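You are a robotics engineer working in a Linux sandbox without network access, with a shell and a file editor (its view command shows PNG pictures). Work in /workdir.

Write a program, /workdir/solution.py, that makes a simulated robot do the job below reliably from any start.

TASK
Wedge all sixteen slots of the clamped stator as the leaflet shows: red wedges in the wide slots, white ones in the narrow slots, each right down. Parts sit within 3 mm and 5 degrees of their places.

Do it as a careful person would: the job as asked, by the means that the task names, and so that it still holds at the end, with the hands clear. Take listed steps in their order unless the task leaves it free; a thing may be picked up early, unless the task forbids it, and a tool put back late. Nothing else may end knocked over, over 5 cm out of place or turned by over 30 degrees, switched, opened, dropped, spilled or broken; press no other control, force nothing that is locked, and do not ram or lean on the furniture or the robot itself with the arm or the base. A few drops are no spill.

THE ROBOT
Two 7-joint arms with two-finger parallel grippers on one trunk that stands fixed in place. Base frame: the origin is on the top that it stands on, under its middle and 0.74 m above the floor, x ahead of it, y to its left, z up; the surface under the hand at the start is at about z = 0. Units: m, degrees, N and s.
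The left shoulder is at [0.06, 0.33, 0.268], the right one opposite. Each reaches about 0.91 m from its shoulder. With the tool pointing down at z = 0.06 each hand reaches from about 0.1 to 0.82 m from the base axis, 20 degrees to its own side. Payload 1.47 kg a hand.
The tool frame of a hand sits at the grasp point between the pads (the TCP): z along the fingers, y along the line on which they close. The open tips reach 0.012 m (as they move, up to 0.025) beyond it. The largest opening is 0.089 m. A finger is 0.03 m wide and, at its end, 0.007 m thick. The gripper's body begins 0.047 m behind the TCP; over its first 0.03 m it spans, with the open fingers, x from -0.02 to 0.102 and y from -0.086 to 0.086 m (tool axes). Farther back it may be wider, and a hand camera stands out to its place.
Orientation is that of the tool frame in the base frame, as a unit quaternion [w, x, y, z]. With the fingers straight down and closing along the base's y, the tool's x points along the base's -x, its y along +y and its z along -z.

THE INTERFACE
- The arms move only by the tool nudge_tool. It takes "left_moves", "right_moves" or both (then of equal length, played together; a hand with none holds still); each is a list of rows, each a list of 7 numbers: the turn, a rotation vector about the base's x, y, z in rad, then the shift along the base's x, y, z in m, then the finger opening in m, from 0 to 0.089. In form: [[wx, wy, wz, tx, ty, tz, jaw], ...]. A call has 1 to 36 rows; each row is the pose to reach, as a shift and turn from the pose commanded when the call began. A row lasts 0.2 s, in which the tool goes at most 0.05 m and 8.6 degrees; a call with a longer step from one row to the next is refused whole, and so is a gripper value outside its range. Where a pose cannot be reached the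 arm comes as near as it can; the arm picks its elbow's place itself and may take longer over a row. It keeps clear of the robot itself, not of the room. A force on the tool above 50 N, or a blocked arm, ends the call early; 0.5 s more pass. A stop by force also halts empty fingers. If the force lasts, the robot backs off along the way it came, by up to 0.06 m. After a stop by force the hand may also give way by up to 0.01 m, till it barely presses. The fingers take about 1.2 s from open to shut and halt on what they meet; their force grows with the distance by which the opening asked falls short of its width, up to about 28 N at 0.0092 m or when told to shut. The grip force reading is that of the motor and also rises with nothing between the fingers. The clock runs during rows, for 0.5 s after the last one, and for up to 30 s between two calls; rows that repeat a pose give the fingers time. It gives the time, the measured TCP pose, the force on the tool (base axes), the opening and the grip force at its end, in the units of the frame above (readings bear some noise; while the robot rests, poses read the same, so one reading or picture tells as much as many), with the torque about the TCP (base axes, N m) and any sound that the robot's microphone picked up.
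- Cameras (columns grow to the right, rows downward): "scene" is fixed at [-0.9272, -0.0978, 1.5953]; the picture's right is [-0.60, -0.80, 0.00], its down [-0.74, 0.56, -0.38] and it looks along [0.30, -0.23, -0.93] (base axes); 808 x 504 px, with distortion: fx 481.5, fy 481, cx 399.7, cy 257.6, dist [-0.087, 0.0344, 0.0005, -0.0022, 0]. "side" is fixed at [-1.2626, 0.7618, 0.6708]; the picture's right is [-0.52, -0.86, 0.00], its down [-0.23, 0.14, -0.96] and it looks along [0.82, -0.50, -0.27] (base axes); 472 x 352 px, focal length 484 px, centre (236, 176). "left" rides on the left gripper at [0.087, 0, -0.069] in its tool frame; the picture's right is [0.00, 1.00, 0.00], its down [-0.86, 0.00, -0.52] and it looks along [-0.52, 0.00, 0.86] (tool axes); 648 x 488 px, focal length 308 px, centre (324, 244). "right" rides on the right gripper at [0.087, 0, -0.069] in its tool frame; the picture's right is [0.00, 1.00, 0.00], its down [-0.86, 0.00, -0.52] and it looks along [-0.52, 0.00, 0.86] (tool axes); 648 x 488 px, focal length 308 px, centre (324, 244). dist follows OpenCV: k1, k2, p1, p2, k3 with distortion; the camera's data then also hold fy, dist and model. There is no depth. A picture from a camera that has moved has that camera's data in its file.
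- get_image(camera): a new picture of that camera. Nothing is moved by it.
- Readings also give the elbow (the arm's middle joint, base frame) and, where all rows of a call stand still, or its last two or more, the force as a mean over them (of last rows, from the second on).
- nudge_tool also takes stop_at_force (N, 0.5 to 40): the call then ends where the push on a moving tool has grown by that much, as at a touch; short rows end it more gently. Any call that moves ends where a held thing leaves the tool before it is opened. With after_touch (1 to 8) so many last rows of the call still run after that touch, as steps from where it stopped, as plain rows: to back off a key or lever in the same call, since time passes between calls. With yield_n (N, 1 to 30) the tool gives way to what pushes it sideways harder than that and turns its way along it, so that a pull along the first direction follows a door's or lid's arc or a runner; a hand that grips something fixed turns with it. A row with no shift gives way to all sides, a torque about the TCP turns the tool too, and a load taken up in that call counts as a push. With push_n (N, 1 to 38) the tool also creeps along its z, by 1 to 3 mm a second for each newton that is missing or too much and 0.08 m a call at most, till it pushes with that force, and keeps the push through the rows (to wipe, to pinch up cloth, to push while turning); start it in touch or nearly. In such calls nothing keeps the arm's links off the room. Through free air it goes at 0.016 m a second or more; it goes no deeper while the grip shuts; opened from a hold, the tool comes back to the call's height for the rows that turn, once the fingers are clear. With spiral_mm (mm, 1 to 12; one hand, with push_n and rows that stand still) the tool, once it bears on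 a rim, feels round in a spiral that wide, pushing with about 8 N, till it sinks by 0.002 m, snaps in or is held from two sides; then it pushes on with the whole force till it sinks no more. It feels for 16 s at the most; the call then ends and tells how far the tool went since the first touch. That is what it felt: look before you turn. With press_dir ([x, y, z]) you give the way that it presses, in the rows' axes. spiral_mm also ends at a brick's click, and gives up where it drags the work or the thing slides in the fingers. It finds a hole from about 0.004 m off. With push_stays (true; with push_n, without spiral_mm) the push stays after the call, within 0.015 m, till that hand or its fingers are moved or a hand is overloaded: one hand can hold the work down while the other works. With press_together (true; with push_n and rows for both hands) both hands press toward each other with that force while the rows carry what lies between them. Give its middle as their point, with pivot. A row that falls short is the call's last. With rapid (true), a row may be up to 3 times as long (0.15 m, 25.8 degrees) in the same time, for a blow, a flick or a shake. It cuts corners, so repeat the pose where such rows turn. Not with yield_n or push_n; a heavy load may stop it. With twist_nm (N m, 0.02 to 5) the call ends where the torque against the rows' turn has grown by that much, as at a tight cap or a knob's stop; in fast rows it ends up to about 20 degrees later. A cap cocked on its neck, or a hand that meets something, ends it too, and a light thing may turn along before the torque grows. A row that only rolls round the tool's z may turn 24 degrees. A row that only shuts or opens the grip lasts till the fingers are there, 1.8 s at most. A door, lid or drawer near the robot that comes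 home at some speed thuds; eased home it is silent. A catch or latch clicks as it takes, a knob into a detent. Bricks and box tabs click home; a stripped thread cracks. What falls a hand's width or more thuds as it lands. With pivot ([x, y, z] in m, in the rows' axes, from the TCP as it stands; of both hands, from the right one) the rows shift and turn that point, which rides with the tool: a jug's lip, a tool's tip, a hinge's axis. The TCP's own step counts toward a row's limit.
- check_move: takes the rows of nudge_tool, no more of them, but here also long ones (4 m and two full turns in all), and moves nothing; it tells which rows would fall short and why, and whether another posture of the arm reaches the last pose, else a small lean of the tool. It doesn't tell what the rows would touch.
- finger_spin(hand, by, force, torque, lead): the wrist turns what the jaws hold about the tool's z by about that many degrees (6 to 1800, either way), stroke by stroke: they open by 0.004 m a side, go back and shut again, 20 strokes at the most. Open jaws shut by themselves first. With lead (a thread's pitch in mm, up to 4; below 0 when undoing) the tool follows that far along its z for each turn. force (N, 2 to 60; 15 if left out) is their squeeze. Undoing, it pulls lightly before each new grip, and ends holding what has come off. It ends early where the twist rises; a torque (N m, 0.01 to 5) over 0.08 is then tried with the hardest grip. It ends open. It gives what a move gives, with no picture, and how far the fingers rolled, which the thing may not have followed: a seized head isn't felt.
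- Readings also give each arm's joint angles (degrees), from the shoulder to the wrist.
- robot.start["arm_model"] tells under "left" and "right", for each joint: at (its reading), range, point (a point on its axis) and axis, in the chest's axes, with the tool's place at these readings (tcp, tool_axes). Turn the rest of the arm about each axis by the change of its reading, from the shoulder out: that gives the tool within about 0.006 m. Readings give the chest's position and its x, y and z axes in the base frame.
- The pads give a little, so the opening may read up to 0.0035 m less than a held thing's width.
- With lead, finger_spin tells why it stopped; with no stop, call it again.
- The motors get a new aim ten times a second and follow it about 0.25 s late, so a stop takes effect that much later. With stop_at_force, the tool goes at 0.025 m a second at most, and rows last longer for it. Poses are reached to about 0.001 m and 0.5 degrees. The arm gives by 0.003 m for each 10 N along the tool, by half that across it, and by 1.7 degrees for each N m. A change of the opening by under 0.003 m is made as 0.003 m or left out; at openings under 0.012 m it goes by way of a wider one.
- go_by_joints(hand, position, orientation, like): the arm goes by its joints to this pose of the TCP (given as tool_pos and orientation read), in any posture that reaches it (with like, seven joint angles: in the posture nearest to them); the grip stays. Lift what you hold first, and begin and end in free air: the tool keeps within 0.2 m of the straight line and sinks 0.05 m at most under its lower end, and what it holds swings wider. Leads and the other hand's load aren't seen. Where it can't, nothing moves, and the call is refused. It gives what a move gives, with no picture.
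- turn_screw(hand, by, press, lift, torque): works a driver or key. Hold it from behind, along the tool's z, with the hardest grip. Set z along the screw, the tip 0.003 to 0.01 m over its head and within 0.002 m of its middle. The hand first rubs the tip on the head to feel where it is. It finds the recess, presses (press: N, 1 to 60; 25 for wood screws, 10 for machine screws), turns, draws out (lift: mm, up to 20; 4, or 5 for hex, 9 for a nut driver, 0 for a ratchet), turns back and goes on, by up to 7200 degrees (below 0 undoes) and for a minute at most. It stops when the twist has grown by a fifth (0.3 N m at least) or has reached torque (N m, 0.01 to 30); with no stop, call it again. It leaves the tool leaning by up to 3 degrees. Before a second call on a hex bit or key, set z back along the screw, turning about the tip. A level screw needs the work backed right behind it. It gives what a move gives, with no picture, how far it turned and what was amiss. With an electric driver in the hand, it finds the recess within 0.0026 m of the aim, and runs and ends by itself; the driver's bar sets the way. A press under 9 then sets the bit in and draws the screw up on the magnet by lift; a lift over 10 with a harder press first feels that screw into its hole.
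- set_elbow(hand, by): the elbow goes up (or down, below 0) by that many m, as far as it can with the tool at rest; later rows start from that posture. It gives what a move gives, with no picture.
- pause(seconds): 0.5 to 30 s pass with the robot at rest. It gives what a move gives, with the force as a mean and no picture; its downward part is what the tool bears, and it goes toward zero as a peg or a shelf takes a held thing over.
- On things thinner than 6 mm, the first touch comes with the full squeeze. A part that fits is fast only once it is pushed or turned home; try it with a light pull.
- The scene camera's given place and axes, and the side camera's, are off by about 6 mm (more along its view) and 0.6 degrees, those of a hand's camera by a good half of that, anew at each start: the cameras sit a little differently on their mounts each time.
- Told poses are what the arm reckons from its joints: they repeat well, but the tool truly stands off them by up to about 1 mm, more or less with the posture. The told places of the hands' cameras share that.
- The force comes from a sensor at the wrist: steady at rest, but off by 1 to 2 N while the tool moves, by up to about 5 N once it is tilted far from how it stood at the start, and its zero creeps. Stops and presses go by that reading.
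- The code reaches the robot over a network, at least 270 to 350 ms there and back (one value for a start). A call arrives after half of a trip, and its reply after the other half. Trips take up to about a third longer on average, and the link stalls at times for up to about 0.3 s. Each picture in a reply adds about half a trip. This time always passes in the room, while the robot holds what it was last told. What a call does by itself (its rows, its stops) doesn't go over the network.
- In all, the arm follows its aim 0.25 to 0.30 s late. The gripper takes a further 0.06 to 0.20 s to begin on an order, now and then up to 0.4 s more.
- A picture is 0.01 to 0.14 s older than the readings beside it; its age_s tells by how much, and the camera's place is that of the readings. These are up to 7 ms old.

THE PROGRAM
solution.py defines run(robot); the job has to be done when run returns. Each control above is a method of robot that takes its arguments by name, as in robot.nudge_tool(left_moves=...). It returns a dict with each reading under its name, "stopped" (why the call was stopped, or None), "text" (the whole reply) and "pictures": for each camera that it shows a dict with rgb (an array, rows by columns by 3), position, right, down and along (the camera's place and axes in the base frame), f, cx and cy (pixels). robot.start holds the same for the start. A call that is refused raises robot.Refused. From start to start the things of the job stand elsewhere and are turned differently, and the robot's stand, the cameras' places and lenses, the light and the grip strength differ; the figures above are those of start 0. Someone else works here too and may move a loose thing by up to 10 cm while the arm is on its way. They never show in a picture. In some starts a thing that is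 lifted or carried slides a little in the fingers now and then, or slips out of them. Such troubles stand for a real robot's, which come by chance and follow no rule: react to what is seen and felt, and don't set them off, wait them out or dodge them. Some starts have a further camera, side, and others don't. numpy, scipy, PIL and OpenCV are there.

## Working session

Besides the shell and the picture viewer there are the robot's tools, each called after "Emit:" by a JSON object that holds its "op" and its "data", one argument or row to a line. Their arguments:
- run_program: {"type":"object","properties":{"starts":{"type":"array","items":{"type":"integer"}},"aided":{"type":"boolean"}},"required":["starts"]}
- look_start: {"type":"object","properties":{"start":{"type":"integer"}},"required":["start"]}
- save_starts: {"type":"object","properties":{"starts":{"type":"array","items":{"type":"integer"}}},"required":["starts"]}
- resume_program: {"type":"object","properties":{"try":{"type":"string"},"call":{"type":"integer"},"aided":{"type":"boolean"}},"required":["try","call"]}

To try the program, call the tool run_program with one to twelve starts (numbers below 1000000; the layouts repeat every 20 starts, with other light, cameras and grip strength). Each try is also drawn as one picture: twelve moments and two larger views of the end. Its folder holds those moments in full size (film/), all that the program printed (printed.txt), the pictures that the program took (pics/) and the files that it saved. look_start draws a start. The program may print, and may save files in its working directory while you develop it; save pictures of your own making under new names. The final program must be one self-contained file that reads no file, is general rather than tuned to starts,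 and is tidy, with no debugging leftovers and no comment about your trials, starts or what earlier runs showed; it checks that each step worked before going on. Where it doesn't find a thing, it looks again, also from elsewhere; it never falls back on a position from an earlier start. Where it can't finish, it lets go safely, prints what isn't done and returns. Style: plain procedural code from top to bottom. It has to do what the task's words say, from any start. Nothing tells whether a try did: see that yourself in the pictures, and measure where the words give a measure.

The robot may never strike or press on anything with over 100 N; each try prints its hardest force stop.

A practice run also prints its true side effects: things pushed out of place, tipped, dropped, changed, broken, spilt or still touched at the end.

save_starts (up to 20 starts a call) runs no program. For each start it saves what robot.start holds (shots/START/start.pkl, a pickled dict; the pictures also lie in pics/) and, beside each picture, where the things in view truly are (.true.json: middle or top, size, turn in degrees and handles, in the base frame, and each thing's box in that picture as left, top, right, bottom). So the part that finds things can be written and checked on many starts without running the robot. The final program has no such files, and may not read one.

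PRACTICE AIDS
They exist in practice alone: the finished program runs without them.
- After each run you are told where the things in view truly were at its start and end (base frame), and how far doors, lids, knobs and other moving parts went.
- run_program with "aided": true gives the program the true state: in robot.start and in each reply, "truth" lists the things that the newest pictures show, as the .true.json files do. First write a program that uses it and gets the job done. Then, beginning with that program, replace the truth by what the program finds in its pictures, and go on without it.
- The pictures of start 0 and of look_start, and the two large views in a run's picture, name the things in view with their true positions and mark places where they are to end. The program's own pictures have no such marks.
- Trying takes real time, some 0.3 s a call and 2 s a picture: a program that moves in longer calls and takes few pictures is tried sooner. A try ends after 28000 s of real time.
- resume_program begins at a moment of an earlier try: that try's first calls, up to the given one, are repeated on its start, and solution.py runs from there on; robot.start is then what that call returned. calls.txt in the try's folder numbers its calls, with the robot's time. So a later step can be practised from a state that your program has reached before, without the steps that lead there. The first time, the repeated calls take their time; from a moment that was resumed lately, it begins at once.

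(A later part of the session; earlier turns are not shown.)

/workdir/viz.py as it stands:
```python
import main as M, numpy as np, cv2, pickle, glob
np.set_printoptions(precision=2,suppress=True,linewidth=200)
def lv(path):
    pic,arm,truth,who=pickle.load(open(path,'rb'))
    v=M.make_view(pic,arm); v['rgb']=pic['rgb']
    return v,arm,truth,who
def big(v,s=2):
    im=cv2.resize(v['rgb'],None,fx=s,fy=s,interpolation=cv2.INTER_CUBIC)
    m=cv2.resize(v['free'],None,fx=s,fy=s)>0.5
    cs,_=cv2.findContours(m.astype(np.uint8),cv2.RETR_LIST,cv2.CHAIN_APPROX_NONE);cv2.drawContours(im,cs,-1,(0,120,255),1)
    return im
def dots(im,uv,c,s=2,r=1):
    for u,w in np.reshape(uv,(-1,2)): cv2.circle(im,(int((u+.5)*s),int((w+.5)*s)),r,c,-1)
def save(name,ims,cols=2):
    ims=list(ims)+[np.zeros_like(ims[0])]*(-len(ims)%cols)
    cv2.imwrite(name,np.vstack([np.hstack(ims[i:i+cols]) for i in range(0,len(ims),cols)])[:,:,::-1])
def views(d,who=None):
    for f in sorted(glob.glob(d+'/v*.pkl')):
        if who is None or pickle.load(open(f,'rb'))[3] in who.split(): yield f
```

```bash
cd /workdir && sed -n 380,740p main.py
```

```text
        copper = np.clip((sample(view, 'copper', grid) - np.median(view['copper']) - 0.15) / 0.15, 0, 1)
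        scores.append(correlate(copper * sample(view, 'free', grid), ring / ring.sum() - rest / rest.sum()))
    score = np.min(scores, axis=0)
    return grid[np.unravel_index(score.argmax(), score.shape)] if score.max() > 0.45 else None


def match_teeth(view, near, yaws):
    """Search around a point for the stator's face, then fit it. Gives what fit_outline gives."""
    outline, pitch = stator_outline(), 0.0005
    images = []
    for z in FACE_Z + np.arange(-0.009, 0.0091, 0.003):
        grid = ground(near, 0.058, pitch, z)
        grey = sample(view, 'grey', grid)
        grey = cv2.GaussianBlur(grey, (0, 0), 1.0) - cv2.GaussianBlur(grey, (0, 0), 6.0)
        images.append((np.tanh(grey) * sample(view, 'free', grid), grid))
    best, start = -np.inf, None
    for yaw in yaws:
        kernel = np.zeros((161, 161), np.float32)
        for sign in (-1, 1):
            cells = place([0, 0, yaw], outline[:, :2] + sign * 0.0008 * outline[:, 3:5], 0.0)[:, :2] / pitch
            np.add.at(kernel, tuple(np.rint(cells + 80).astype(int).T), sign)
        for image, grid in images:
            score = cv2.matchTemplate(image, kernel, cv2.TM_CCORR)
            if score.max() > best:
                x, y, z = grid[80:, 80:][np.unravel_index(score.argmax(), score.shape)]
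                best, start = score.max(), [x, y, yaw, z]
    return fit_outline(view, 'grey', outline, start, (0.002, 0.0014, 0.001, 0.0008), 0.15, [0, 1, 2, 3])


def wide_slot_yaw(view, pose):
    """The stator's yaw, stepped by whole slots until the slots counted as wide are the wide ones."""
    beside = [[LIP + depth, sign * 0.0037] for depth in (0.001, 0.0015, 0.002) for sign in (-1, 1)]
    steel = np.array([sample(view, 'grey', place([*pose[:2], pose[2] + angle], beside, pose[3])).mean()
                      for angle in SLOT_ANGLES])
    wide = np.array(SLOT_COLOURS) == 'red'
    steps = min(range(-2, 2), key=lambda k: np.roll(steel, -k)[wide].mean())
    return pose[2] + steps * np.pi / 8


def survey(robot, arm, x, y):
    travel(robot, arm, np.array([x, y, SURVEY_Z]), (0, np.radians(30), 0), OPEN)
    return look(robot, arm)


def find_stator(robot, arms):
    for x, y in ((0.36, 0.0), (0.42, 0.04), (0.28, -0.04), (0.36, 0.12), (0.36, -0.12)):
        order = sorted(arms, key=lambda arm: -arm['side'] * (y - arms[0]['aim'][1] / 2 - arms[1]['aim'][1] / 2))
        middle = spot_winding([survey(robot, arm, x, y + 0.16 * arm['side']) for arm in order])
        if middle is not None:
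            return middle
    raise Trouble('the stator was not found')


def calibrate(robot, arm, middle):
    """Look at the stator from several sides; find its pose and how the camera sits on its mount."""
    sightings, yaws = [], np.radians(np.arange(-11.25, 11.25, 1.25))
    for yaw, pitch, ahead, z in ((0, 30, 0.035, 0.15), (0, 0, 0.02, 0.14), (65, 0, 0.02, 0.19),
                                 (90, 30, 0.035, 0.15), (135, 0, 0.02, 0.14), (90, 0, 0.02, 0.14)):
        yaw = arm['side'] * np.radians(yaw)
        travel(robot, arm, at(middle + ahead * heading(yaw), z), (yaw, np.radians(pitch), 0), OPEN, 0.14)
        view = look(robot, arm)
        pose, share, edges = match_teeth(view, middle, yaws)
        if not sightings and share > 0.4:
            yaws = [wide_slot_yaw(view, pose)]
            pose, share, edges = match_teeth(view, middle, yaws)
        if share > 0.55:
            sightings.append((view, pose, edges))
            middle, yaws = at(pose, 0.0), [pose[2]]
    if len(sightings) < 4:
        raise Trouble('the slots of the stator cannot be made out')

    def misses(values):
        stator, mount, bloom, wobbles = values[:4], values[4:10], values[10], values[11:].reshape(-1, 6)
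        parts = [(wobbles / np.repeat([0.00025, 0.002], 3)).ravel(), mount / np.repeat([0.0035, 0.006], 3),
                 [(stator[3] - FACE_Z) / 0.0004]]
        for (view, _, (outline, pixels, across)), wobble in zip(sightings, wobbles):
            points = place(stator, outline[:, :2] + bloom * outline[:, 3:5], stator[3])
            parts.append(((project(remount(view, mount + wobble), points) - pixels) * across).sum(1))
        return np.concatenate(parts)

    values = least_squares(misses, [*sightings[0][1], *np.zeros(7 + 6 * len(sightings))], x_scale='jac').x
    arm['stator'], arm['mount'] = values[:4], values[4:10]


def refit_stator(view, arm, filled):
    """The stator's pose as this view shows it, which takes out the arm's error in this posture."""
    stator, share, _ = fit_outline(view, 'grey', stator_outline(filled), arm['stator'],
                                   (0.0014, 0.001, 0.0008), 0.15, [0, 1])
    return stator if share > 0.3 else arm['stator']


def filled_slots(robot, arm):
    """Look down on the stator. Gives the slots whose mouths show a wedge of their colour."""
    yaw = arm['side'] * np.radians(45)
    travel(robot, arm, at(arm['stator'], 0.15) + 0.04 * heading(yaw), (yaw, np.radians(30), 0), OPEN)
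    view = look(robot, arm)
    stator = refit_stator(view, arm, range(16))
    teeth = place(stator, [0.0385 * heading(angle + np.pi / 16)[:2] for angle in SLOT_ANGLES], stator[3])
    filled = set()
    for slot, angle in enumerate(SLOT_ANGLES):
        layer, least = WEDGE_LAYER[SLOT_COLOURS[slot]], 0.45 if SLOT_COLOURS[slot] == 'red' else -1.0
        mouth = place([*stator[:2], stator[2] + angle], [[SLOT_RADIUS, y] for y in (-0.0015, 0, 0.0015)], stator[3])
        if sample(view, layer, mouth).mean() - np.median(sample(view, layer, teeth)) > least:
            filled.add(slot)
    return filled


# ---------------------------------------------------------------- the blocks

def block_outline(camera):
    """Points on the edges of the block that show from this place in its frame, as (x, y, z, normal)."""
    rows = []
    for axis in (0, 1):
        for sign in (-1, 1):
            out, along = sign * np.eye(2)[axis], np.eye(2)[1 - axis]
            for z in (BLOCK_Z, 0.0) if camera @ out > BLOCK_HALF[axis] + 0.02 else (BLOCK_Z,):
                for offset in np.arange(0.004 - BLOCK_HALF[1 - axis], BLOCK_HALF[1 - axis] - 0.003, 0.002):
                    rows.append([*(BLOCK_HALF * out + offset * along), z, *out])
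    return np.array(rows)


def fit_block(view, guess):
    """The block's pose (x, y, yaw) near a guess, or None if its outline is not there."""
    outline = block_outline(local(guess, view['pos']))
    steps = np.arange(-0.012, 0.0121, 0.001)
    shifts = np.stack([*np.meshgrid(steps, steps), np.zeros((25, 25))], -1).reshape(-1, 1, 3)
    best, start = -1.0, None
    for yaw in guess[2] + np.radians(np.arange(-9, 9.1, 1.5)):
        points = place([*guess[:2], yaw], outline[:, :2], outline[:, 2]) + shifts
        normals = place([0, 0, yaw], 0.0008 * outline[:, 3:5], 0.0)
        rise = sample(view, 'colour', points + normals) - sample(view, 'colour', points - normals)
        score = (np.tanh(np.linalg.norm(rise, axis=2) / 0.2) * sample(view, 'free', points)).sum(1)
        if score.max() > best:
            best, start = score.max(), [*(guess[:2] + shifts[score.argmax(), 0, :2]), yaw, 0.0]
    pose, share, _ = fit_outline(view, 'colour', outline, start, (0.002, 0.0015), 0.05, [0, 1, 2], 1.5)
    return pose[:3] if share > 0.6 else None


def standing_wedges(view, pose, colour):
    """For each pocket of the block, how plainly a wedge of this colour is seen in it (plain above 1)."""
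    wood = place(pose, [[x, y] for x in np.linspace(-0.028, 0.028, 9) for y in (-0.036, 0.0, 0.036)], BLOCK_Z)
    wood = wood[sample(view, 'free', wood) > 0.99]
    if len(wood) < 5:
        return np.zeros(len(POCKETS))
    shift = np.linspace(-0.0015, 0.0015, 5)
    bars = place(pose, POCKETS[:, None, None] + np.stack([0 * shift, shift], 1)[:, None] + np.zeros((8, 2)),
                 np.linspace(0.023, 0.034, 8))
    level = {layer: sample(view, layer, bars) - np.median(sample(view, layer, wood))
             for layer in ('copper', 'warm', 'blue')}
    if colour == 'red':
        likeness = level['copper'] / 0.2
    else:
        likeness = np.minimum(-level['warm'] / 0.12, 4 + level['blue'] / 0.1)
    return np.median(likeness * sample(view, 'free', bars), axis=2).max(1)


def spot_blocks(view, stator):
    """The poses of all wooden blocks of the right size in the view."""
    grid = ground([0.30, 0.0], 0.50, 0.0025, BLOCK_Z)
    free = sample(view, 'free', grid)
    warm = sample(view, 'warm', grid)
    wood = np.clip((warm - np.median(warm[free > 0.99]) - 0.06) / 0.1, 0, 1) * free
    wood[(np.abs(local(stator, grid)) < PLATE_HALF).all(-1)] = 0
    cells = ground([0, 0], 0.10, 0.0025, 0.0)
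    yaws, scores = np.radians(np.arange(0, 180, 4)), []
    for yaw in yaws:
        beyond = (np.abs(local([0, 0, yaw], cells)) - BLOCK_HALF).max(-1)
        inside, around = beyond < 0, (beyond > 0.002) & (beyond < 0.016)
        scores.append(correlate(wood, inside / inside.sum() - around / around.sum()))
    score, best_yaw = np.max(scores, axis=0), np.argmax(scores, axis=0)
    blocks = []
    while score.max() > 0.5:
        cell = np.unravel_index(score.argmax(), score.shape)
        pose = fit_block(view, np.array([*grid[cell][:2], yaws[best_yaw[cell]]]))
        if pose is not None:
            blocks.append(pose)
        score[np.linalg.norm(grid - grid[cell], axis=-1) < 0.06] = 0
    return blocks


def find_block(robot, arm):
    """Look from above for the arm's block, which stands across the stator from it, until two views agree.
    Notes its pose and the colour of its wedges."""
    stator, earlier = arm['stator'], []
    for ahead, aside in ((0.0, 0.10), (-0.04, 0.06), (0.04, 0.04), (-0.04, 0.16), (0.02, -0.02)):
        view = survey(robot, arm, stator[0] + ahead, stator[1] - aside * arm['side'])
        poses = [pose for pose in spot_blocks(view, stator) if (pose[1] - stator[1]) * arm['side'] < 0]
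        for pose in poses:
            shown = {colour: standing_wedges(view, pose, colour) for colour in WEDGE_WIDTH}
            colour = arm['colour'] or max(shown, key=lambda colour: shown[colour].mean())
            if shown[colour].max() > 1 and any(np.linalg.norm((pose - other)[:2]) < 0.008 for other in earlier):
                arm.update(block=pose, colour=colour, pockets=list(range(8)), failed=[])
                move(robot, arm, [*at(arm['aim'], CARRY_Z + 0.04), 0, 0, 0])
                return
        earlier += poses
    raise Trouble(f"the block for the {arm['name']} arm was not found")


# ---------------------------------------------------------------- fallen wedges

def relief(arms, points):
    """The height of the work and of the robot's feet under each point."""
    x, y = np.moveaxis(np.abs(local(arms[0]['stator'], points)), -1, 0)
    radius = np.hypot(x, y)
    height = np.select([radius < BORE, radius < 0.045, radius < 0.062, (x < 0.011) & (y < 0.087),
                        radius < 0.066, (x < PLATE_HALF[0]) & (y < PLATE_HALF[1])],
                       [FLOOR_Z, FACE_Z, WINDING_Z, WINDING_Z, FACE_Z, PLATE_Z], 0.0)
    for arm in arms:
        flat = local(arm['block'], points)
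        on_block = (np.abs(flat) < BLOCK_HALF).all(-1)
        standing = (np.abs(flat[on_block][:, None] - POCKETS[arm['pockets']]) < 0.007).all(-1).any(-1)
        height[on_block] = np.where(standing, WEDGE_LENGTH, BLOCK_Z)
    for foot, radius in ((arms[0]['shoulder'], 0.07), (arms[1]['shoulder'], 0.07), (np.zeros(3), 0.055)):
        height[np.linalg.norm(points[..., :2] - foot[:2], axis=-1) < radius] = PARK_Z
    return height


def agreed(views, arms, points, values):
    """The mean of the values from those views in which neither the fingers nor the work hide the points.
    One view alone counts for little."""
    seen = np.array([sample(view, 'free', points) > 0.99 for view in views])
    for view, clear in zip(views, seen):
        for level in (0.017, 0.035, 0.051, 0.069, 0.081):
            share = (level - points[..., 2:]) / (view['pos'][2] - points[..., 2:])
            clear &= (share[..., 0] < 0) | (relief(arms, points + share * (view['pos'] - points)) < level)
    return (values * seen).sum(0) / np.maximum(seen.sum(0) + 0.3, 2.3)


def bar_points(bars, count):
    """Points along bars of a wedge's length. A bar is six numbers: its middle and its unit axis."""
    return bars[..., None, :3] + np.linspace(-0.5, 0.5, count)[:, None] * WEDGE_LENGTH * bars[..., None, 3:]


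def settle(arms, bars):
    """The bars laid level if they nearly are, and let down until they rest on something."""
    bars = bars.copy()
    bars[np.abs(bars[:, 5]) < 0.12, 5] = 0
    bars[:, 3:] /= np.linalg.norm(bars[:, 3:], axis=1, keepdims=True)
    line = bar_points(bars, 35)[:, 1:-1]
    bars[:, 2] -= (line[..., 2] - relief(arms, line)).min(1) - WEDGE_THICKNESS / 2
    return bars


def likeness(views, arms, colour, bars):
    """How well each bar shows as a wedge of this colour along its whole length, up to 1."""
    line, half, ridges = bar_points(bars, 21), WEDGE_WIDTH[colour] / 2, []
    for view in views:
        side = np.cross(line - view['pos'], bars[:, None, 3:])
        side /= np.linalg.norm(side, axis=-1, keepdims=True)
        level = [sample(view, WEDGE_LAYER[colour], line + offset * side)
                 for offset in (-half - 0.0015, -0.6 * half, 0, 0.6 * half, half + 0.0015)]
        ridges.append(np.tanh((np.mean(level[1:4], axis=0) - np.maximum(level[0], level[4])) / 0.5))
    ridge = agreed(views, arms, line, np.array(ridges))
    return ridge.mean(1) - 0.7 * ridge[:, 1:-1].std(1)


def rough_bars(views, arms, colour, near, half):
    """Bars through the places near a point where the views agree on something thin of this colour."""
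    grid = np.stack([ground(near, half, 0.0025, z) for z in np.arange(0.0015, 0.135, 0.0025)], 2)
    marks = []
    for view in views:
        layer = view[WEDGE_LAYER[colour]]
        coded = np.uint8(np.clip(128 + 40 * (layer - np.median(layer)), 0, 255))
        view['mark'] = np.clip((coded - np.float32(cv2.medianBlur(coded, 41))) / 16, 0, 1) * view['free']
        marks.append(sample(view, 'mark', grid))
    marks = np.array(marks)
    likely = (grid[..., 2] > relief(arms, grid[:, :, :1]) - 0.001) & ((marks > 0.5).sum(0) >= 2)
    volume = np.zeros(likely.shape)
    volume[likely] = agreed(views, arms, grid[likely], marks[:, likely])
    cells = np.argwhere(volume > 0.55)
    volume = np.pad(volume, 10)
    rises = np.arcsin(np.linspace(-0.1, 1, 400).clip(0))
    axes = np.array([np.cos(rise) * heading(2.4 * k) + np.sin(rise) * UP for k, rise in enumerate(rises)])
    runs = np.array([np.mean([volume[tuple((cells + 10 + np.rint(k * axis).astype(int)).T)]
                              for k in range(-10, 11, 2)], axis=0) for axis in axes])
    return np.hstack([grid[tuple(cells.T)], axes[runs.argmax(0)]])[runs.max(0) > 0.4]


def propped(arms, bar):
    """Whether a bar lies level, stands upright, or has something to lean on."""
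    line = bar_points(bar, 13)
    around = line[line[:, 2] >= bar[2], None] + np.array([0.007 * heading(angle) for angle in range(6)])
    return not 0 < abs(bar[5]) < 0.98 or (relief(arms, around) > around[..., 2] - 0.005).any()


def spot_strays(views, arms, colour, near, half):
    """What may be loose wedges of this colour near a point, as pairs of likeness and bar."""
    bars, found, random = rough_bars(views, arms, colour, near, half), [], np.random.default_rng(0)
    scores = likeness(views, arms, colour, settle(arms, bars))
    while len(bars) and len(found) < 6:
        best = bars[scores.argmax()]
        others = np.linalg.norm(bars[:, :3] - best[:3], axis=1) > 0.025
        bars, scores = bars[others], scores[others]
        for spread in np.geomspace(0.003, 0.0003, 12):
            changes = spread * random.normal(size=(150, 6)) * [1, 1, 0, 30, 30, 30]
            trials = settle(arms, np.vstack([best, best + changes]))
            fits = likeness(views, arms, colour, trials)
            best = trials[fits.argmax()]
        found.append((fits.max(), best))
    return [(score, bar) for score, bar in found if score > 0.3 and propped(arms, bar)]


def look_round(robot, arm, point):
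    """Four views from around a point, or from as near to it as the hand has room to turn."""
    point = np.array([np.clip(point[0], 0.20, arm['stator'][0] + 0.02), point[1], CARRY_Z + 0.02])
    point = keep_off(keep_off(point, arm['other'], TURNING_ROOM), arm['shoulder'], OWN_ROOM)
    views = []
    for yaw in arm['side'] * np.radians([-10, 40, 90, 145]):
        travel(robot, arm, point, (yaw, 0, 0), OPEN)
        views.append(look(robot, arm))
    return views


def times_tried(tried, bar):
    return sum(np.linalg.norm(bar[:3] - point) < 0.015 for point in tried)


def find_stray(robot, arms, colour, tried):
    """Look about the bench for a fallen wedge. Gives its bar, or None; places tried in vain count for less."""
    arm = arms[0]
    stator, across = at(arm['stator'], 0.0), np.array([0, -0.13 * arm['side'], 0])
    views, found = [], [(0.0, None)]
    for point in (stator + across, stator, stator - across, stator - [0.12, 0, 0], stator + 1.8 * across):
        views = views[-4:] + look_round(robot, arm, point)
        found += [(score - 0.1 * times_tried(tried, bar), bar)
                  for score, bar in spot_strays(views, arms, colour, point, 0.2)]
        if max(score for score, _ in found) > 0.6:
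            break
    return max(found, key=lambda pair: pair[0])[1]


def hand_pose(point, yaw, ahead=0.0, aside=0.0):
    """The flat pose (x, y, yaw) of a hand that stands so far ahead of a point and aside."""
    return np.array([*place([*point[:2], yaw], [ahead, aside], 0.0)[:2], yaw])


def lowest_tips(arms, pose, opening, margin):
    """How far down the fingertips of the upright hand can go at pose = (x, y, yaw) before it meets the work."""
    rows = [(x * (wide + margin), sign * (opening / 2 + out + margin * (out > 0)), up)
            for wide, out, up in FINGER_SHAPE for x in (-1, -0.5, 0, 0.5, 1) for sign in (-1, 1)]
    rows = np.vstack([rows, BODY_SHAPE])
    return (relief(arms, place(pose, rows[:, :2], 0.0)) - rows[:, 2]).max()


def handy_pose(arm, pose):
    """Whether the wrist can turn to pose = (x, y, yaw), with the camera clear of the leaflet behind the stator."""
    return (np.radians(35) < wrist_offset(arm, pose, pose[2]) < np.radians(300)
            and pose[0] - 0.1 * np.cos(pose[2]) < max(arm['stator'][0] + 0.11, pose[0] + 0.01))


def by_its_end(pose, bar):
    """Whether the hand at this pose has a level wedge where the other hand can take it from."""
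    return bar[5] == 0 and np.allclose(local(pose, bar), (END_GRIP, 0), atol=0.0005)


def plan_grasps(arms, bar, colour):
    """Ways to take up a fallen wedge, the best first: the hand's pose, its opening and the height of its tips."""
    along = np.arctan2(bar[4], bar[3])
    outline = np.vstack([bar_points(bar, 53) + sign * WEDGE_WIDTH[colour] / 2 * heading(along + np.pi / 2)
                         for sign in (-1, 1)])
    ways = [(0, ahead) for ahead in (-END_GRIP, 0, 0.009, -0.009, 0.018, -0.028, 0.028, -0.034, 0.034)]
```

```bash
cd /workdir && sed -n 740,1100p main.py
```

```text
    ways = [(0, ahead) for ahead in (-END_GRIP, 0, 0.009, -0.009, 0.018, -0.028, 0.028, -0.034, 0.034)]
    ways += [(twist, ahead) for twist in (20, -20, 90, 35, -35, 70, -70, 55, -55)
             for ahead in (0, 0.012, -0.012, 0.024, -0.024)]
    grasps = []
    for margin in (0.004, 0.002, 0.001):
        for twist, ahead in ways:
            for yaw in sorted(along + np.radians([twist, twist + 180]),
                              key=lambda yaw: abs(wrist_offset(arms[0], bar, yaw) - 2.2)):
                x, y = local([*bar[:2], yaw], outline).T
                held = np.abs(x - ahead) < 0.015
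                if held.sum() < 8:
                    continue
                pose = hand_pose(bar, yaw, ahead, (y[held].min() + y[held].max()) / 2)
                opening = max(np.ptp(y[held]) + 2 * margin + 0.002, 0.012)
                top, lowest = outline[held, 2].max(), lowest_tips(arms, pose, opening, margin)
                if top > lowest + 0.001 + 0.003 * abs(bar[5]) and handy_pose(arms[0], pose):
                    grasps.append((pose, opening, max(top - 0.013, lowest - 0.005)))
    return sorted(grasps, key=lambda grasp: not by_its_end(grasp[0], bar))


def plan_drag(arms, bar, colour):
    """How to draw a fallen wedge to where the jaws have most room for it: the hand's pose, the height of the
    wedge under it, and the shift. None if the fingertips cannot get at it."""
    points = sorted(bar_points(bar, 13)[1:-1], key=lambda point: np.linalg.norm(point - bar[:3]))
    presses = [(hand_pose(point, yaw, ahead), point[2]) for point in points
               for ahead in (0, -0.009, 0.009) for yaw in np.radians(range(0, 360, 15))]
    most, best = 0, None
    for way in np.radians(range(0, 360, 30)):
        clear = presses
        for size in np.arange(0, 0.051, 0.01):
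            shift = size * heading(way)
            moved = settle(arms, np.array([[*(bar[:3] + shift), *bar[3:]]]))[0]
            clear = [(pose, top) for pose, top in clear
                     if handy_pose(arms[0], pose + shift) and lowest_tips(arms, pose + shift, SHUT, 0.001) < top]
            if moved[2] > bar[2] + 0.001 or not clear:
                break
            count = len(plan_grasps(arms, moved, colour)) if size else 0
            if count > most:
                most, best = count, (*clear[0], shift)
    return best


def drag(robot, arm, pose, top, shift):
    """Press the shut fingertips lightly on something at the height top, and draw it along."""
    travel(robot, arm, at(pose, CARRY_Z), (wrist_yaw(arm, pose, pose[2]), 0, 0), SHUT)
    move(robot, arm, at(pose, top + FINGER_REACH - 0.004), step=0.005, touch=3.0)
    if arm['pos'][2] < top + FINGER_REACH + 0.008:
        move(robot, arm, arm['pos'] - 0.0012 * UP)
        move(robot, arm, arm['aim'] + shift + 0.002 * shift / np.linalg.norm(shift), step=0.003, touch=6.0)
    move(robot, arm, at(arm['aim'], CARRY_Z))


def make_room(robot, arms, owner, bar):
    """Draw a fallen wedge out of a tight place; failing that, draw its empty block a little away from it."""
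    plan = plan_drag(arms, bar, owner['colour'])
    if plan is not None:
        drag(robot, arms[0], *plan)
    elif not owner['eased'] and (np.abs(local(owner['block'], bar)) < BLOCK_HALF + 0.03).all():
        away = at(owner['block'] - owner['stator'][:3], 0.0)
        shift, owner['eased'] = 0.025 * away / np.linalg.norm(away), True
        drag(robot, arms[0], hand_pose(owner['block'], np.arctan2(-away[1], -away[0])), BLOCK_Z, shift)
        owner['block'] = owner['block'] + shift


def lay_down(robot, arms):
    """Lay the held wedge on a level place with room around it, and tip it over if it stands."""
    arm, best = arms[0], -np.inf
    disc = np.array([radius * heading(angle) for radius in (0.01, 0.022, 0.033) for angle in np.arange(0, 6.3, 0.3)])
    spots = [at(arm['stator'], 0.0) + radius * heading(angle)
             for radius in (0.14, 0.16, 0.18) for angle in np.radians(range(90, 271, 15))]
    for spot in [at(arm['block'], 0.0)] + spots:
        level = relief(arms, spot + disc)
        room = min(np.linalg.norm(spot - arm['other']) - BASE_ROOM, np.linalg.norm(spot) - BASE_ROOM,
                   np.linalg.norm(spot - arm['shoulder']) - OWN_ROOM + 0.06, 0.06)
        for yaw in arm['side'] * np.radians([60, 30, 90, 0, 120]):
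            trial = hand_pose(spot, yaw, *-np.array(arm['offset']))
            score = room - 3 * (max(level.max(), lowest_tips(arms, trial, 0.05, 0.004)) - level.min())
            if score > best and handy_pose(arm, trial):
                best, pose, floor = score, trial, level.min()
    travel(robot, arm, at(pose, CARRY_Z), (pose[2], 0, 0))
    if holding(arm):
        move(robot, arm, at(pose, floor + FINGER_REACH - 0.004), step=0.005, touch=2.5)
    freed = arm['aim'] + 0.009 * UP
    move(robot, arm, min(arm['width'] + 0.012, OPEN), freed)
    move(robot, arm, freed + 0.025 * heading(pose[2] + np.pi / 2), step=0.005, touch=3.0)
    move(robot, arm, at(arm['aim'], CARRY_Z))


def hand_over(robot, giver, taker):
    """Pass on a wedge that is held level by one end, so that the other hand has it lengthwise by its faces."""
    for height, pitch in ((CARRY_Z + 0.02, 0), (MEETING[2], 0), (MEETING[2], -60)):
        travel(robot, giver, at(MEETING, height), np.radians([0, pitch, 0]))
        if not holding(giver):
            return
    unpark(robot, taker)
    by_faces = giver['width'] < WEDGE_THICKNESS + 0.0015
    angles = np.radians([0, 30, 0]) if by_faces else taker['side'] * np.radians([90, 0, 30])
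    outward, fingers = -giver['rot'][:, 0], giver['rot'][:, 2]
    grasp = (giver['pos'] + (FINGER_REACH - (0.003 if by_faces else 0.001)) * fingers
             + (END_GRIP - WEDGE_LENGTH / 2 + GRASP_Z) * outward)
    before = grasp + 0.05 * outward
    if not (move(robot, taker, AJAR, [*before, *angles], rest=2) or move(robot, taker, grasp, step=0.004, touch=3.0)):
        move(robot, taker, SHUT, rest=2)
    if holding(taker):
        taker['hang'], taker['pocket'], taker['offset'] = GRASP_Z, None, (0, 0)
        move(robot, giver, AJAR, giver['aim'] - 0.03 * fingers, step=0.008)
    move(robot, taker, before, step=0.01)
    for arm in (giver, taker):
        move(robot, arm, [*(arm['aim'] + [0, 0.16 * arm['side'], 0]), 0, 0, 0])


def pick_up(robot, arm, pose, opening, tips):
    """Shut the jaws on a fallen wedge and lift it, unless it is caught on something."""
    travel(robot, arm, at(pose, CARRY_Z), (wrist_yaw(arm, pose, pose[2]), 0, 0), opening)
    move(robot, arm, at(pose, tips + finger_reach(opening)), step=0.005, touch=3.0)
    if arm['pos'][2] < tips + finger_reach(opening) + 0.011:
        move(robot, arm, SHUT, rest=2)
    if move(robot, arm, arm['aim'] + 0.02 * UP, step=0.004, touch=8.0):
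        move(robot, arm, opening)
    move(robot, arm, at(arm['aim'], CARRY_Z), step=0.015)


def fetch_stray(robot, arms, owner, tried):
    """Find a fallen wedge and take it up, or make room to. If it is caught by its end, pass it to the other hand."""
    colour = owner['colour']
    bar = find_stray(robot, arms, colour, tried)
    if bar is None:
        return
    tries = times_tried(tried, bar)
    tried.append(bar[:3])
    take_over(robot, arms, arms[not OWN_ROOM < np.linalg.norm(at(bar, 0.0) - arms[0]['shoulder']) < 0.65])
    arm = arms[0]
    found = spot_strays(look_round(robot, arm, bar), arms, colour, bar, 0.04)
    if not found:
        return
    bar = max(found, key=lambda pair: pair[0])[1]
    grasps = plan_grasps(arms, bar, colour)
    if not grasps or tries == 2:
        make_room(robot, arms, owner, bar)
        return
    pose, opening, tips = grasps[tries ** 2 % len(grasps)]
    arm['hang'], arm['offset'] = None, local(pose, bar)
    pick_up(robot, arm, pose, opening, tips)
    if holding(arm):
        tried.pop()
        if by_its_end(pose, bar) and arm['width'] < WEDGE_WIDTH[colour] + 0.002:
            hand_over(robot, *arms)


# ---------------------------------------------------------------- the job

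def grasp_yaw(arm, point, yaw):
    """A yaw along this line that keeps the hand's camera off the other arm's base."""
    yaw = handy_yaw(arm, yaw)
    if np.linalg.norm(at(point, 0.0) - 0.09 * heading(yaw) - arm['other']) > 0.12:
        return yaw
    return wrist_yaw(arm, point, yaw + np.pi)


def base_room(arm, block, shift=0.0):
    """How far each pocket is from the other arm's base."""
    return np.linalg.norm(place(block, POCKETS, 0.0) + shift - arm['other'], axis=1)


def roomy_shift(arm, block):
    """The small shift of the block that best frees its wedges from the other arm's base."""
    rim = place(block, block_outline(np.zeros(2))[:, :2], 0.0)
    shifts = [size * heading(way) for size in (0.0, 0.01, 0.02, 0.03, 0.04)
              for way in arm['side'] * np.radians(np.arange(10, 100, 10))]
    shifts = [shift for shift in shifts if not shift.any()
              or (np.abs(local(arm['stator'], rim + shift)) > PLATE_HALF + 0.004).any(1).all()]
    return max(shifts, key=lambda shift: min(base_room(arm, block, shift)[arm['pockets']].min(), BASE_ROOM + 0.01)
               - 0.1 * np.linalg.norm(shift))


def take_wedge(robot, arm):
    """Draw a wedge out of the arm's block, held by its faces near the top. The hand may come up empty."""
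    pocket = max(arm['pockets'], key=base_room(arm, arm['block']).item)
    peek = place(arm['block'], POCKETS[pocket], PEEK_Z)
    yaw = grasp_yaw(arm, peek, arm['block'][2])
    travel(robot, arm, peek, (yaw, 0, 0), AJAR)
    block = fit_block(look(robot, arm), arm['block'])
    if block is None:
        find_block(robot, arm)
        return
    yaw, arm['block'] = yaw + block[2] - arm['block'][2], block
    grasp = place(block, POCKETS[pocket], GRASP_Z)
    stopped = move(robot, arm, [*at(grasp, GRASP_Z + 0.022), yaw], grasp, step=0.005, touch=5.0)
    if not stopped:
        move(robot, arm, SHUT, rest=2)
    if not holding(arm):
        move(robot, arm, at(arm['aim'], PEEK_Z))
        arm['failed'].append(pocket)
        if arm['failed'].count(pocket) > (2 if stopped else 1):
            arm['pockets'].remove(pocket)
        if stopped:
            raise Trouble('the hand does not get down to the wedge')
    elif base_room(arm, block)[arm['pockets']].min() < BASE_ROOM and not arm['shifted']:
        move(robot, arm, grasp + roomy_shift(arm, block), step=0.004, touch=6.0)
        arm['block'], arm['shifted'] = block + at(arm['aim'] - grasp, 0.0), True
        move(robot, arm, AJAR)
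    else:
        arm['hang'], arm['pocket'], arm['offset'] = arm['pos'][2], pocket, (0, 0)
        move(robot, arm, at(grasp, GRASP_Z + 0.03), step=0.008)


def slot_pose(arm, stator, slot):
    """Where the slot's mouth is, the way outward there, and the tool's angles for it."""
    angle = stator[2] + SLOT_ANGLES[slot]
    mouth = at(stator, stator[3]) + SLOT_RADIUS * heading(angle)
    return mouth, heading(angle), (handy_yaw(arm, angle + np.pi / 2), 0, 0)


def insert_wedge(robot, arm, slot, filled):
    """Lead the held wedge into the slot and let it slide down. Tells whether it went in."""
    mouth, out, angles = slot_pose(arm, arm['stator'], slot)
    touching = mouth[2] + arm['hang']
    travel(robot, arm, at(mouth, touching + 0.014), angles)
    if not holding(arm):
        return False
    mouth, out, angles = slot_pose(arm, refit_stator(look(robot, arm), arm, filled), slot)
    above, deep = touching + 0.005, max(touching - 0.020, WINDING_Z + FINGER_REACH + 0.002)
    for radial, sideways in SEARCH:
        aim = mouth + 0.001 * (radial * out + sideways * np.cross(UP, out))
        move(robot, arm, at(aim, above), at(aim, deep), step=0.003, touch=5.0)
        if holding(arm) and deep + 0.004 < arm['pos'][2] < touching - 0.005:
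            move(robot, arm, at(aim, deep), step=0.003, touch=12.0)
        if not holding(arm):
            return False
        if arm['pos'][2] < deep + 0.008:
            move(robot, arm, 0.013, at(arm['aim'], touching + 0.004), step=0.008)
            return True
        above = max(above, arm['pos'][2] + 0.005)
        move(robot, arm, at(arm['aim'], above))
    arm['hang'] = None
    return False


def press_home(robot, arm, slot):
    """Feel with the shut fingertips whether the wedge is right down, and push it if it is not. Tells whether it is."""
    mouth, out, _ = slot_pose(arm, arm['stator'], slot)
    home = mouth[2] - FACE_Z + FLOOR_Z + WEDGE_LENGTH + FINGER_REACH
    above = mouth - 0.0038 * out
    move(robot, arm, SHUT, at(above, arm['aim'][2]), at(above, home - 0.004), step=0.005, touch=5.0)
    if arm['pos'][2] > home + 0.0015:
        move(robot, arm, at(above, home - 0.004), step=0.004, touch=15.0)
    return arm['pos'][2] < home + 0.003


def check_slots(robot, arm, slots, filled):
    """Bring the list of filled slots into line with what is seen and felt of these slots."""
    seen = filled_slots(robot, arm)
    filled -= slots - seen
    for slot in (slots & seen) - filled:
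        mouth, _, angles = slot_pose(arm, arm['stator'], slot)
        travel(robot, arm, at(mouth, CARRY_Z), angles)
        if press_home(robot, arm, slot):
            filled.add(slot)


def wedge_slots(robot, arms, owner, filled):
    """Wedge the slots of the colour in this arm's block, step by step, as what is held, seen and felt calls for."""
    slots = {slot for slot in range(16) if SLOT_COLOURS[slot] == owner['colour']}
    misses, searches, troubles, afresh, tried = 0, 0, 0, False, []
    for _ in range(90):
        try:
            arm = next((arm for arm in arms if holding(arm)), owner)
            take_over(robot, arms, arm, afresh)
            afresh, empty = False, sorted(slots - filled)
            if holding(arm) and arm['hang'] and empty:
                slot = empty[misses % len(empty)]
                if insert_wedge(robot, arm, slot, filled):
                    arm['pockets'] = [pocket for pocket in arm['pockets'] if pocket != arm['pocket']]
                    if press_home(robot, arm, slot):
                        filled.add(slot)
                misses += slot not in filled
            elif holding(arm):
                lay_down(robot, arms)
            elif owner['pockets'] and empty:
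                take_wedge(robot, arm)
            else:
                check_slots(robot, arm, slots, filled)
                if slots <= filled or searches >= 16:
                    return
                if not owner['pockets']:
                    searches += 1
                    fetch_stray(robot, arms, owner, tried)
        except Trouble as trouble:
            print('Trouble:', trouble)
            troubles, afresh = troubles + 1, True
            if troubles > 10:
                return


def get_ready(robot, arms):
    """Find the stator, and let each arm measure it and find its block."""
    for arm in arms:
        unpark(robot, arm)
    middle = find_stator(robot, arms)
    unpark(robot, arms[0])
    calibrate(robot, arms[1], middle)
    find_block(robot, arms[1])
    park(robot, arms[1])
    calibrate(robot, arms[0], middle)
    find_block(robot, arms[0])


def finish(robot, arms):
    """Lay down whatever is still held, and take the hands clear."""
    for arm in list(arms):
        if holding(arm):
            take_over(robot, arms, arm, True)
            lay_down(robot, arms)
    for arm in arms:
        park(robot, arm)


def run(robot):
    arms, filled = [new_arm(robot, 'right', -1), new_arm(robot, 'left', 1)], set()
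    try:
        get_ready(robot, arms)
        for owner in sorted(arms, key=lambda arm: arm['colour'] != 'red'):
            wedge_slots(robot, arms, owner, filled)
        finish(robot, arms)
    except (Trouble, robot.Refused) as trouble:
        print('Stopped:', trouble)
    for colour in ('red', 'white'):
        left = sum(SLOT_COLOURS[slot] == colour for slot in set(range(16)) - filled)
        print(f'Not done: {left} of the {colour} wedges.' if left else f'All eight {colour} wedges are in and down.')
```

```bash
cd /workdir && cp main.py main_v5.py && cat build.sh hooks.py x5.py && ls runs/022 runs/022/* | head -40
```

```text
#!/bin/bash
cd /workdir
{ cat main.py; echo "_WRAP='plan_drag make_room calibrate find_block take_wedge insert_wedge press_home filled_slots spot_strays find_stray lay_down hand_over fetch_stray plan_grasps'.split()"; [ -n "$1" ] && cat $1; cat hooks.py; } > solution.py
python3 -m py_compile solution.py


# ---- practice hooks
import pickle as _pk, traceback as _tb, sys as _sys
np.set_printoptions(precision=4, suppress=True, linewidth=200)
_L = {'n': 0, 'k': 0, 'truth': None, 'f': None}
def _log(*a):
    with open('log.txt', 'a') as f:
        print(*a, file=f)
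class _R:
    def __init__(s, r):
        s.r, s.start, s.Refused = r, r.start, r.Refused
    def __getattr__(s, name):
        def call(**kw):
            rep = getattr(s.r, name)(**kw)
            _L['n'] += 1
            fr = _sys._getframe(1); st = []
            while fr and len(st) < 4:
                st.append(fr.f_code.co_name); fr = fr.f_back
            who = '<'.join(n for n in st if n not in ('move', 'look', '_look', 'w', 'run', '_run'))
            if name == 'get_image':
                _L['pic'] = rep['pictures'][kw['camera']]; _L['truth'] = rep.get('truth')
                _log(_L['n'], 'image', kw['camera'], who)
            else:
                h = kw.get('hand') or ('left' if 'left_moves' in kw else 'right')
                extra = [l for l in rep['text'].split('\n') if not l.startswith(('clock', 'left_', 'right_', 'chest', 'left joints', 'right joints', 'head pan'))]
                if name == 'check_move':
                    _log(_L['n'], name, who, rep['text'][:300]); return rep
                _L['truth'] = rep.get('truth') or _L['truth']
                _log(_L['n'], rep.get('clock'), name[:5], h[0], who, rep.get(h + '_tool_pos'), 'F', rep.get(h + '_ft_force'), 'w', rep.get(h + '_width'), [int(a) for a in rep.get(h + '_joint angles', [])], (rep['stopped'] or '')[:160], ' '.join(extra)[:400] if not rep['stopped'] else '')
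            return rep
        return call
_print0 = print
def print(*a, **k):
    _print0(*a, **k)
    if 'file' not in k: _log('PRINT', *a)
_look0 = look
def look(robot, arm):
    v = _look0(robot, arm)
    _pk.dump((_L['pic'], dict(arm, pockets=list(arm['pockets'])), _L['truth'], _sys._getframe(1).f_code.co_name), open(f"v{_L['n']:04d}.pkl", 'wb'))
    if _L['truth']:
        odd = [(t['name'][:4], t['centre'], t['yaw'], t['tilt']) for t in _L['truth'] if t['name'].endswith('wedge') and not (t['tilt'] <= 7 and (abs(t['centre'][2] - 0.026) < 0.001 or abs(t['centre'][2] - 0.052) < 0.0015))]
        if odd: _log('      truth', odd)
    return v
def _wrap(name):
    f = globals()[name]
    def w(*a, **k):
        r = f(*a, **k)
        if name == 'fit_outline': _log('      fit', a[1], r[0] * [1000, 1000, 57.3, 1000], round(r[1], 2))
        elif name == 'calibrate': _log('      calibrated', a[1]['stator'] * [1000, 1000, 57.3, 1000], a[1]['mount'] * [1000, 1000, 1000, 57.3, 57.3, 57.3])
        elif name == 'plan_grasps': _log('       plan', len(r), r[:1], 'offset', [local(g[0], a[1]) for g in r[:1]])
        elif name == 'spot_strays': _log('       spot', [(round(float(x), 2), np.round(b, 3).tolist()) for x, b in sorted(r, key=lambda p: -p[0])[:4]])
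        elif name == 'find_block': _log('       block', a[1]['block'], a[1]['colour'])
        else: _log('      ', name, '->', r)
        return r
    globals()[name] = w
for _n in _WRAP:
    if _n in globals(): _wrap(_n)
_run0 = run
def run(robot):
    r = _R(robot)
    try:
        (_TEST if '_TEST' in globals() else _run0)(r)
    except Exception:
        _log(_tb.format_exc()); raise
    finally:
        if _L['truth']: _pk.dump(_L['truth'], open('truth.pkl', 'wb'))
_ins0 = insert_wedge
_D = {'n': 0, 'rng': None}
def insert_wedge(robot, arm, slot, filled):
    if _D['rng'] is None:
        _D['rng'] = np.random.default_rng(int(1e4 * robot.start['left_tool_pos'][0] + 1e5 * abs(robot.start['right_tool_pos'][1])) + _SEED)
    rng = _D['rng']
    if arm['pocket'] is not None:
        _D['n'] += 1
        if _D['n'] in _DROPS:
            mouth, out, angles = slot_pose(arm, arm['stator'], slot)
            a = at(arm['aim'], .16); b = at(mouth, .16)
            u = rng.uniform(*_U)
            if u > 1:
                travel(robot, arm, at(mouth, .146) + at(rng.normal(size=2) * .002, 0), angles); move(robot, arm, .02, rest=3)
                p = b
            else:
                p = a + u * (b - a); ang = arm['angles'] + u * (np.array(angles) - arm['angles'])
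                d = (b - a) / np.linalg.norm(b - a)
                travel(robot, arm, p - .03 * d, ang)
                rows = [[0, 0, 0, *(d * .02 * k), .03] for k in (1, 2, 3, 3)]
                read(arm, robot.nudge_tool(**{arm['name'] + '_moves': np.array(rows).tolist()}))
                arm['aim'], arm['jaw'] = arm['pos'], .03
            _log('DROP', arm['colour'], round(u, 2), p)
            return False
    return _ins0(robot, arm, slot, filled)
_SEED, _DROPS, _U = 1, (3, 12), (0.25, 1.05)ls: cannot access 'runs/022': No such file or directory
ls: cannot access 'runs/022/*': No such file or directory
```

```bash
cd /workdir && d=$(ls -d runs/022/*/ | head -1); sed -n 1,70p $d/printed.txt | cut -c1-220; cat t28.py
```

```text
from t27 import *
import time
def plan_drag(arms, bar, colour):
    poses = [np.array([*(point + ahead * heading(yaw))[:2], yaw]) for point in bar_points(bar, 13)[[6, 5, 7, 4, 8, 3, 9, 2, 10, 1, 11]]
             for ahead in (0, -0.009, 0.009) for yaw in np.radians(range(0, 360, 15))]
    poses = [pose for pose in poses if handy_pose(arms[0], pose) and lowest_tips(arms, pose, SHUT, 0.001) < bar[2]]
    best=(0,None,None)
    for way in np.radians(range(0, 360, 30)):
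        for size in (0.01, 0.02, 0.035, 0.05):
            shift = size * heading(way)
            moved = settle(arms, np.array([[*(bar[:3] + shift), *bar[3:]]]))[0]
            poses_ = [p for p in poses if lowest_tips(arms, p + shift, SHUT, 0.001) < bar[2]] if size==0.01 else [p for p in poses_ if lowest_tips(arms, p + shift, SHUT, 0.001) < bar[2]]
            if moved[2] > bar[2] + 0.001 or not poses_: break
            n=len(plan_grasps(arms, moved, colour))
            if n>best[0]: best=(n,shift,local(poses_[0],bar))
    return len(poses),best
for run,f,t,arm,o in S:
    arm=dict(arm,pockets=[])
    arms=[arm,o]; b=bar_of(t,arms); col='red' if t['name'][0]=='w' else 'white'
    if np.linalg.norm(at(b,0)-arm['shoulder'])<OWN_ROOM: arms=arms[::-1]
    r=plan_grasps(arms,b,col)
    if len(r)<3:
        t0=time.time()
        print(f[5:-4],local(arm['stator'],b).round(3)*1000,b[2].round(3),b[3:].round(2),len(r),[local(g[0],b)*1000 for g in r],plan_drag(arms,b,col),round(time.time()-t0,1))ls: cannot access 'runs/022/*/': No such file or directory
sed: can't read /printed.txt: No such file or directory
```

```bash
cd /workdir && ls; ls runs | tail -30; cat lg story; cat t27.py t26.py
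```

```text
__pycache__
anom.sh
b1.py
b2.py
build.sh
dev.py
fit0.py
hooks.py
lg
lib0.py
lib1.py
main.py
main_v1.py
main_v2.py
main_v3.py
main_v4.py
main_v5.py
mkres.py
mont.py
pics
runs
s1.py
shots
solution.py
start0
story
strays.pkl
t1.py
t10.py
t11.py
t12.py
t13.py
t14.py
t15.py
t16.py
t17.py
t18.py
t19.py
t2.py
t20.py
t21.py
t22.py
t23.py
t24.py
t25.py
t26.py
t27.py
t28.py
t3.py
t4.py
t5.py
t6.py
t7.py
t8.py
t9.py
view
viz.py
x1.py
x2.py
x3.py
x4.py
x5.py
x6.py
014_start7
014_start8
015_start10
015_start17
015_start18
015_start19
015_start21
015_start24
016_start0
016_start4
017_start8
018_start8
019_start10
019_start17
019_start19
019_start24
020_start10
021_start10
022_start20
022_start21
022_start22
022_start23
022_start24
022_start25
022_start30
022_start31
022_start34
022_start37
022_start38
022_start39
#!/bin/bash
sed 's/head pan, tilt: \[[^]]*\]//' runs/$1/log.txt | grep -vE "${2:-^$}" | cut -c1-${3:-300}
#!/bin/bash
sed 's/head pan, tilt: \[[^]]*\]//' runs/$1/log.txt | awk '/DROP/{c=1} c' | grep -E "DROP|PRINT|plan|pick_up<|drag<|find_stray ->|out of reach|left the tool|hand_over ->|lay_down ->|truth|passed|[0-9]{2} N" | grep -v "look_round" | grep -vE "go_by|swing|travel<(pick_up|drag)" | awk '/truth/{ if ($0 ~ /, 0\.1[01][0-9]?\], [-0-9.]*, [0-9]\)/ || $0==last) next; last=$0} /pick_up</{n++; if(n%4==2||n%4==3) next} {print}' | sed -E 's/<fetch_stray//; s/<wedge_slots//; s/: the commanded pose.*//; s/; the commanded pose.*//; s/the force on the tool changed by as much as was asked/touch/; s/ \[-?[0-9]+(, -?[0-9]+){6}\]//; s/array//g; s/np.float64//g; s/([0-9]\.[0-9]{4})[0-9]+/\1/g; s/stopped in row [0-9]+ \([a-z]+ hand\)//; s/ +/ /g' | cut -c1-${2:-150}
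from viz import *
import sys
from main import *
S=pickle.load(open('strays.pkl','rb'))
def bar_of(t,arms):
    a=np.radians(t['yaw']+90); tl=np.radians(t['tilt'])
    c=[np.array([*t['centre'],*(s*np.sin(tl)*heading(a)[:2]),abs(np.cos(tl))]) for s in (1,-1)]
    c=settle(arms,np.array(c)); return c[np.abs(c[:,2]-t['centre'][2]).argmin()]
def plan(arms,bar,colour,ways,margins=(0.004,0.002,0.001)):
    along = np.arctan2(bar[4], bar[3])
    outline = np.vstack([bar_points(bar, 53) + sign * WEDGE_WIDTH[colour] / 2 * heading(along + np.pi / 2) for sign in (-1, 1)])
    out=[]
    for margin in margins:
        for twist, ahead in ways:
            for yaw in along + np.radians([twist, twist + 180]):
                x, y = local([*bar[:2], yaw], outline).T
                held = np.abs(x - ahead) < 0.015
                if held.sum() < 8: continue
                pose = np.array([*place([*bar[:2], yaw], [ahead, (y[held].min() + y[held].max()) / 2], 0.0)[:2], yaw])
                opening = max(np.ptp(y[held]) + 2 * margin + 0.002, 0.012)
                top, lowest = outline[held, 2].max(), lowest_tips(arms, pose, opening, margin)
                if top > lowest + 0.001 + 0.003 * abs(bar[5]) and handy_pose(arms[0], pose): out.append((twist,ahead,margin))
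    return out
def touchable(arms,bar):
    n=0
    for p in bar_points(bar,11)[1:-1]:
        for yaw in np.radians(np.arange(0,360,15)):
            for off in ((0,0),(.011,0),(-.011,0),(0,.004),(0,-.004)):
                pose=np.array([*place([*p[:2],yaw],off,0)[:2],yaw])
                if handy_pose(arms[0],pose) and lowest_tips(arms,pose,0,.002)<p[2]: n+=1
    return n
if __name__=='__main__':
  more=[(tw,a) for tw in (55,-55,70,-70,80,-80) for a in (0,.008,-.008,.016,-.016,.024,-.024)]
  for run,f,t,arm,o in S:
    arms=[arm,o]; b=bar_of(t,arms); col='red' if t['name'][0]=='w' else 'white'
    if np.linalg.norm(at(b,0)-arm['shoulder'])<OWN_ROOM: arms=arms[::-1]
    r=plan_grasps(arms,b,col)
    if len(r)<5: print(f[5:-4],local(arm['stator'],b).round(3)*1000,b[2].round(3),t['centre'][2],b[3:].round(2),len(r),plan(arms,b,col,more)[:3],touchable(arms,b))
from viz import *
import glob, pickle
S=[]
for run in sorted(glob.glob('runs/015_*')+glob.glob('runs/019_*')+glob.glob('runs/014_*')+glob.glob('runs/013_*')):
    seen={}; got=[]
    for f in sorted(glob.glob(run+'/v*.pkl')):
        pic,arm,truth,c=pickle.load(open(f,'rb'))
        seen[arm['name']]=arm
        for t in truth or []:
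            if t['name'].endswith('wedge') and t['tilt']>12 and t['centre'][2]<0.1:
                if not any(np.linalg.norm(np.subtract(t['centre'],g[0]['centre']))<0.008 for g in got):
                    got.append((t,f,arm))
    if not got or 'block' not in seen['left']: continue
    for t,f,arm in got:
        if arm.get('block') is None: continue
        other=seen['left' if arm['name']=='right' else 'right']
        if other['block'] is None: continue
        S.append((run,f,t,arm,dict(other,pockets=list(range(8)) if other['name']=='left' else [])))
pickle.dump(S,open('strays.pkl','wb'))
print(len(S))
for run,f,t,arm,o in S: print(f[5:-4],t['name'][:4],M.local(arm['stator'],t['centre']).round(3),t['centre'][2],t['yaw'],t['tilt'])
```

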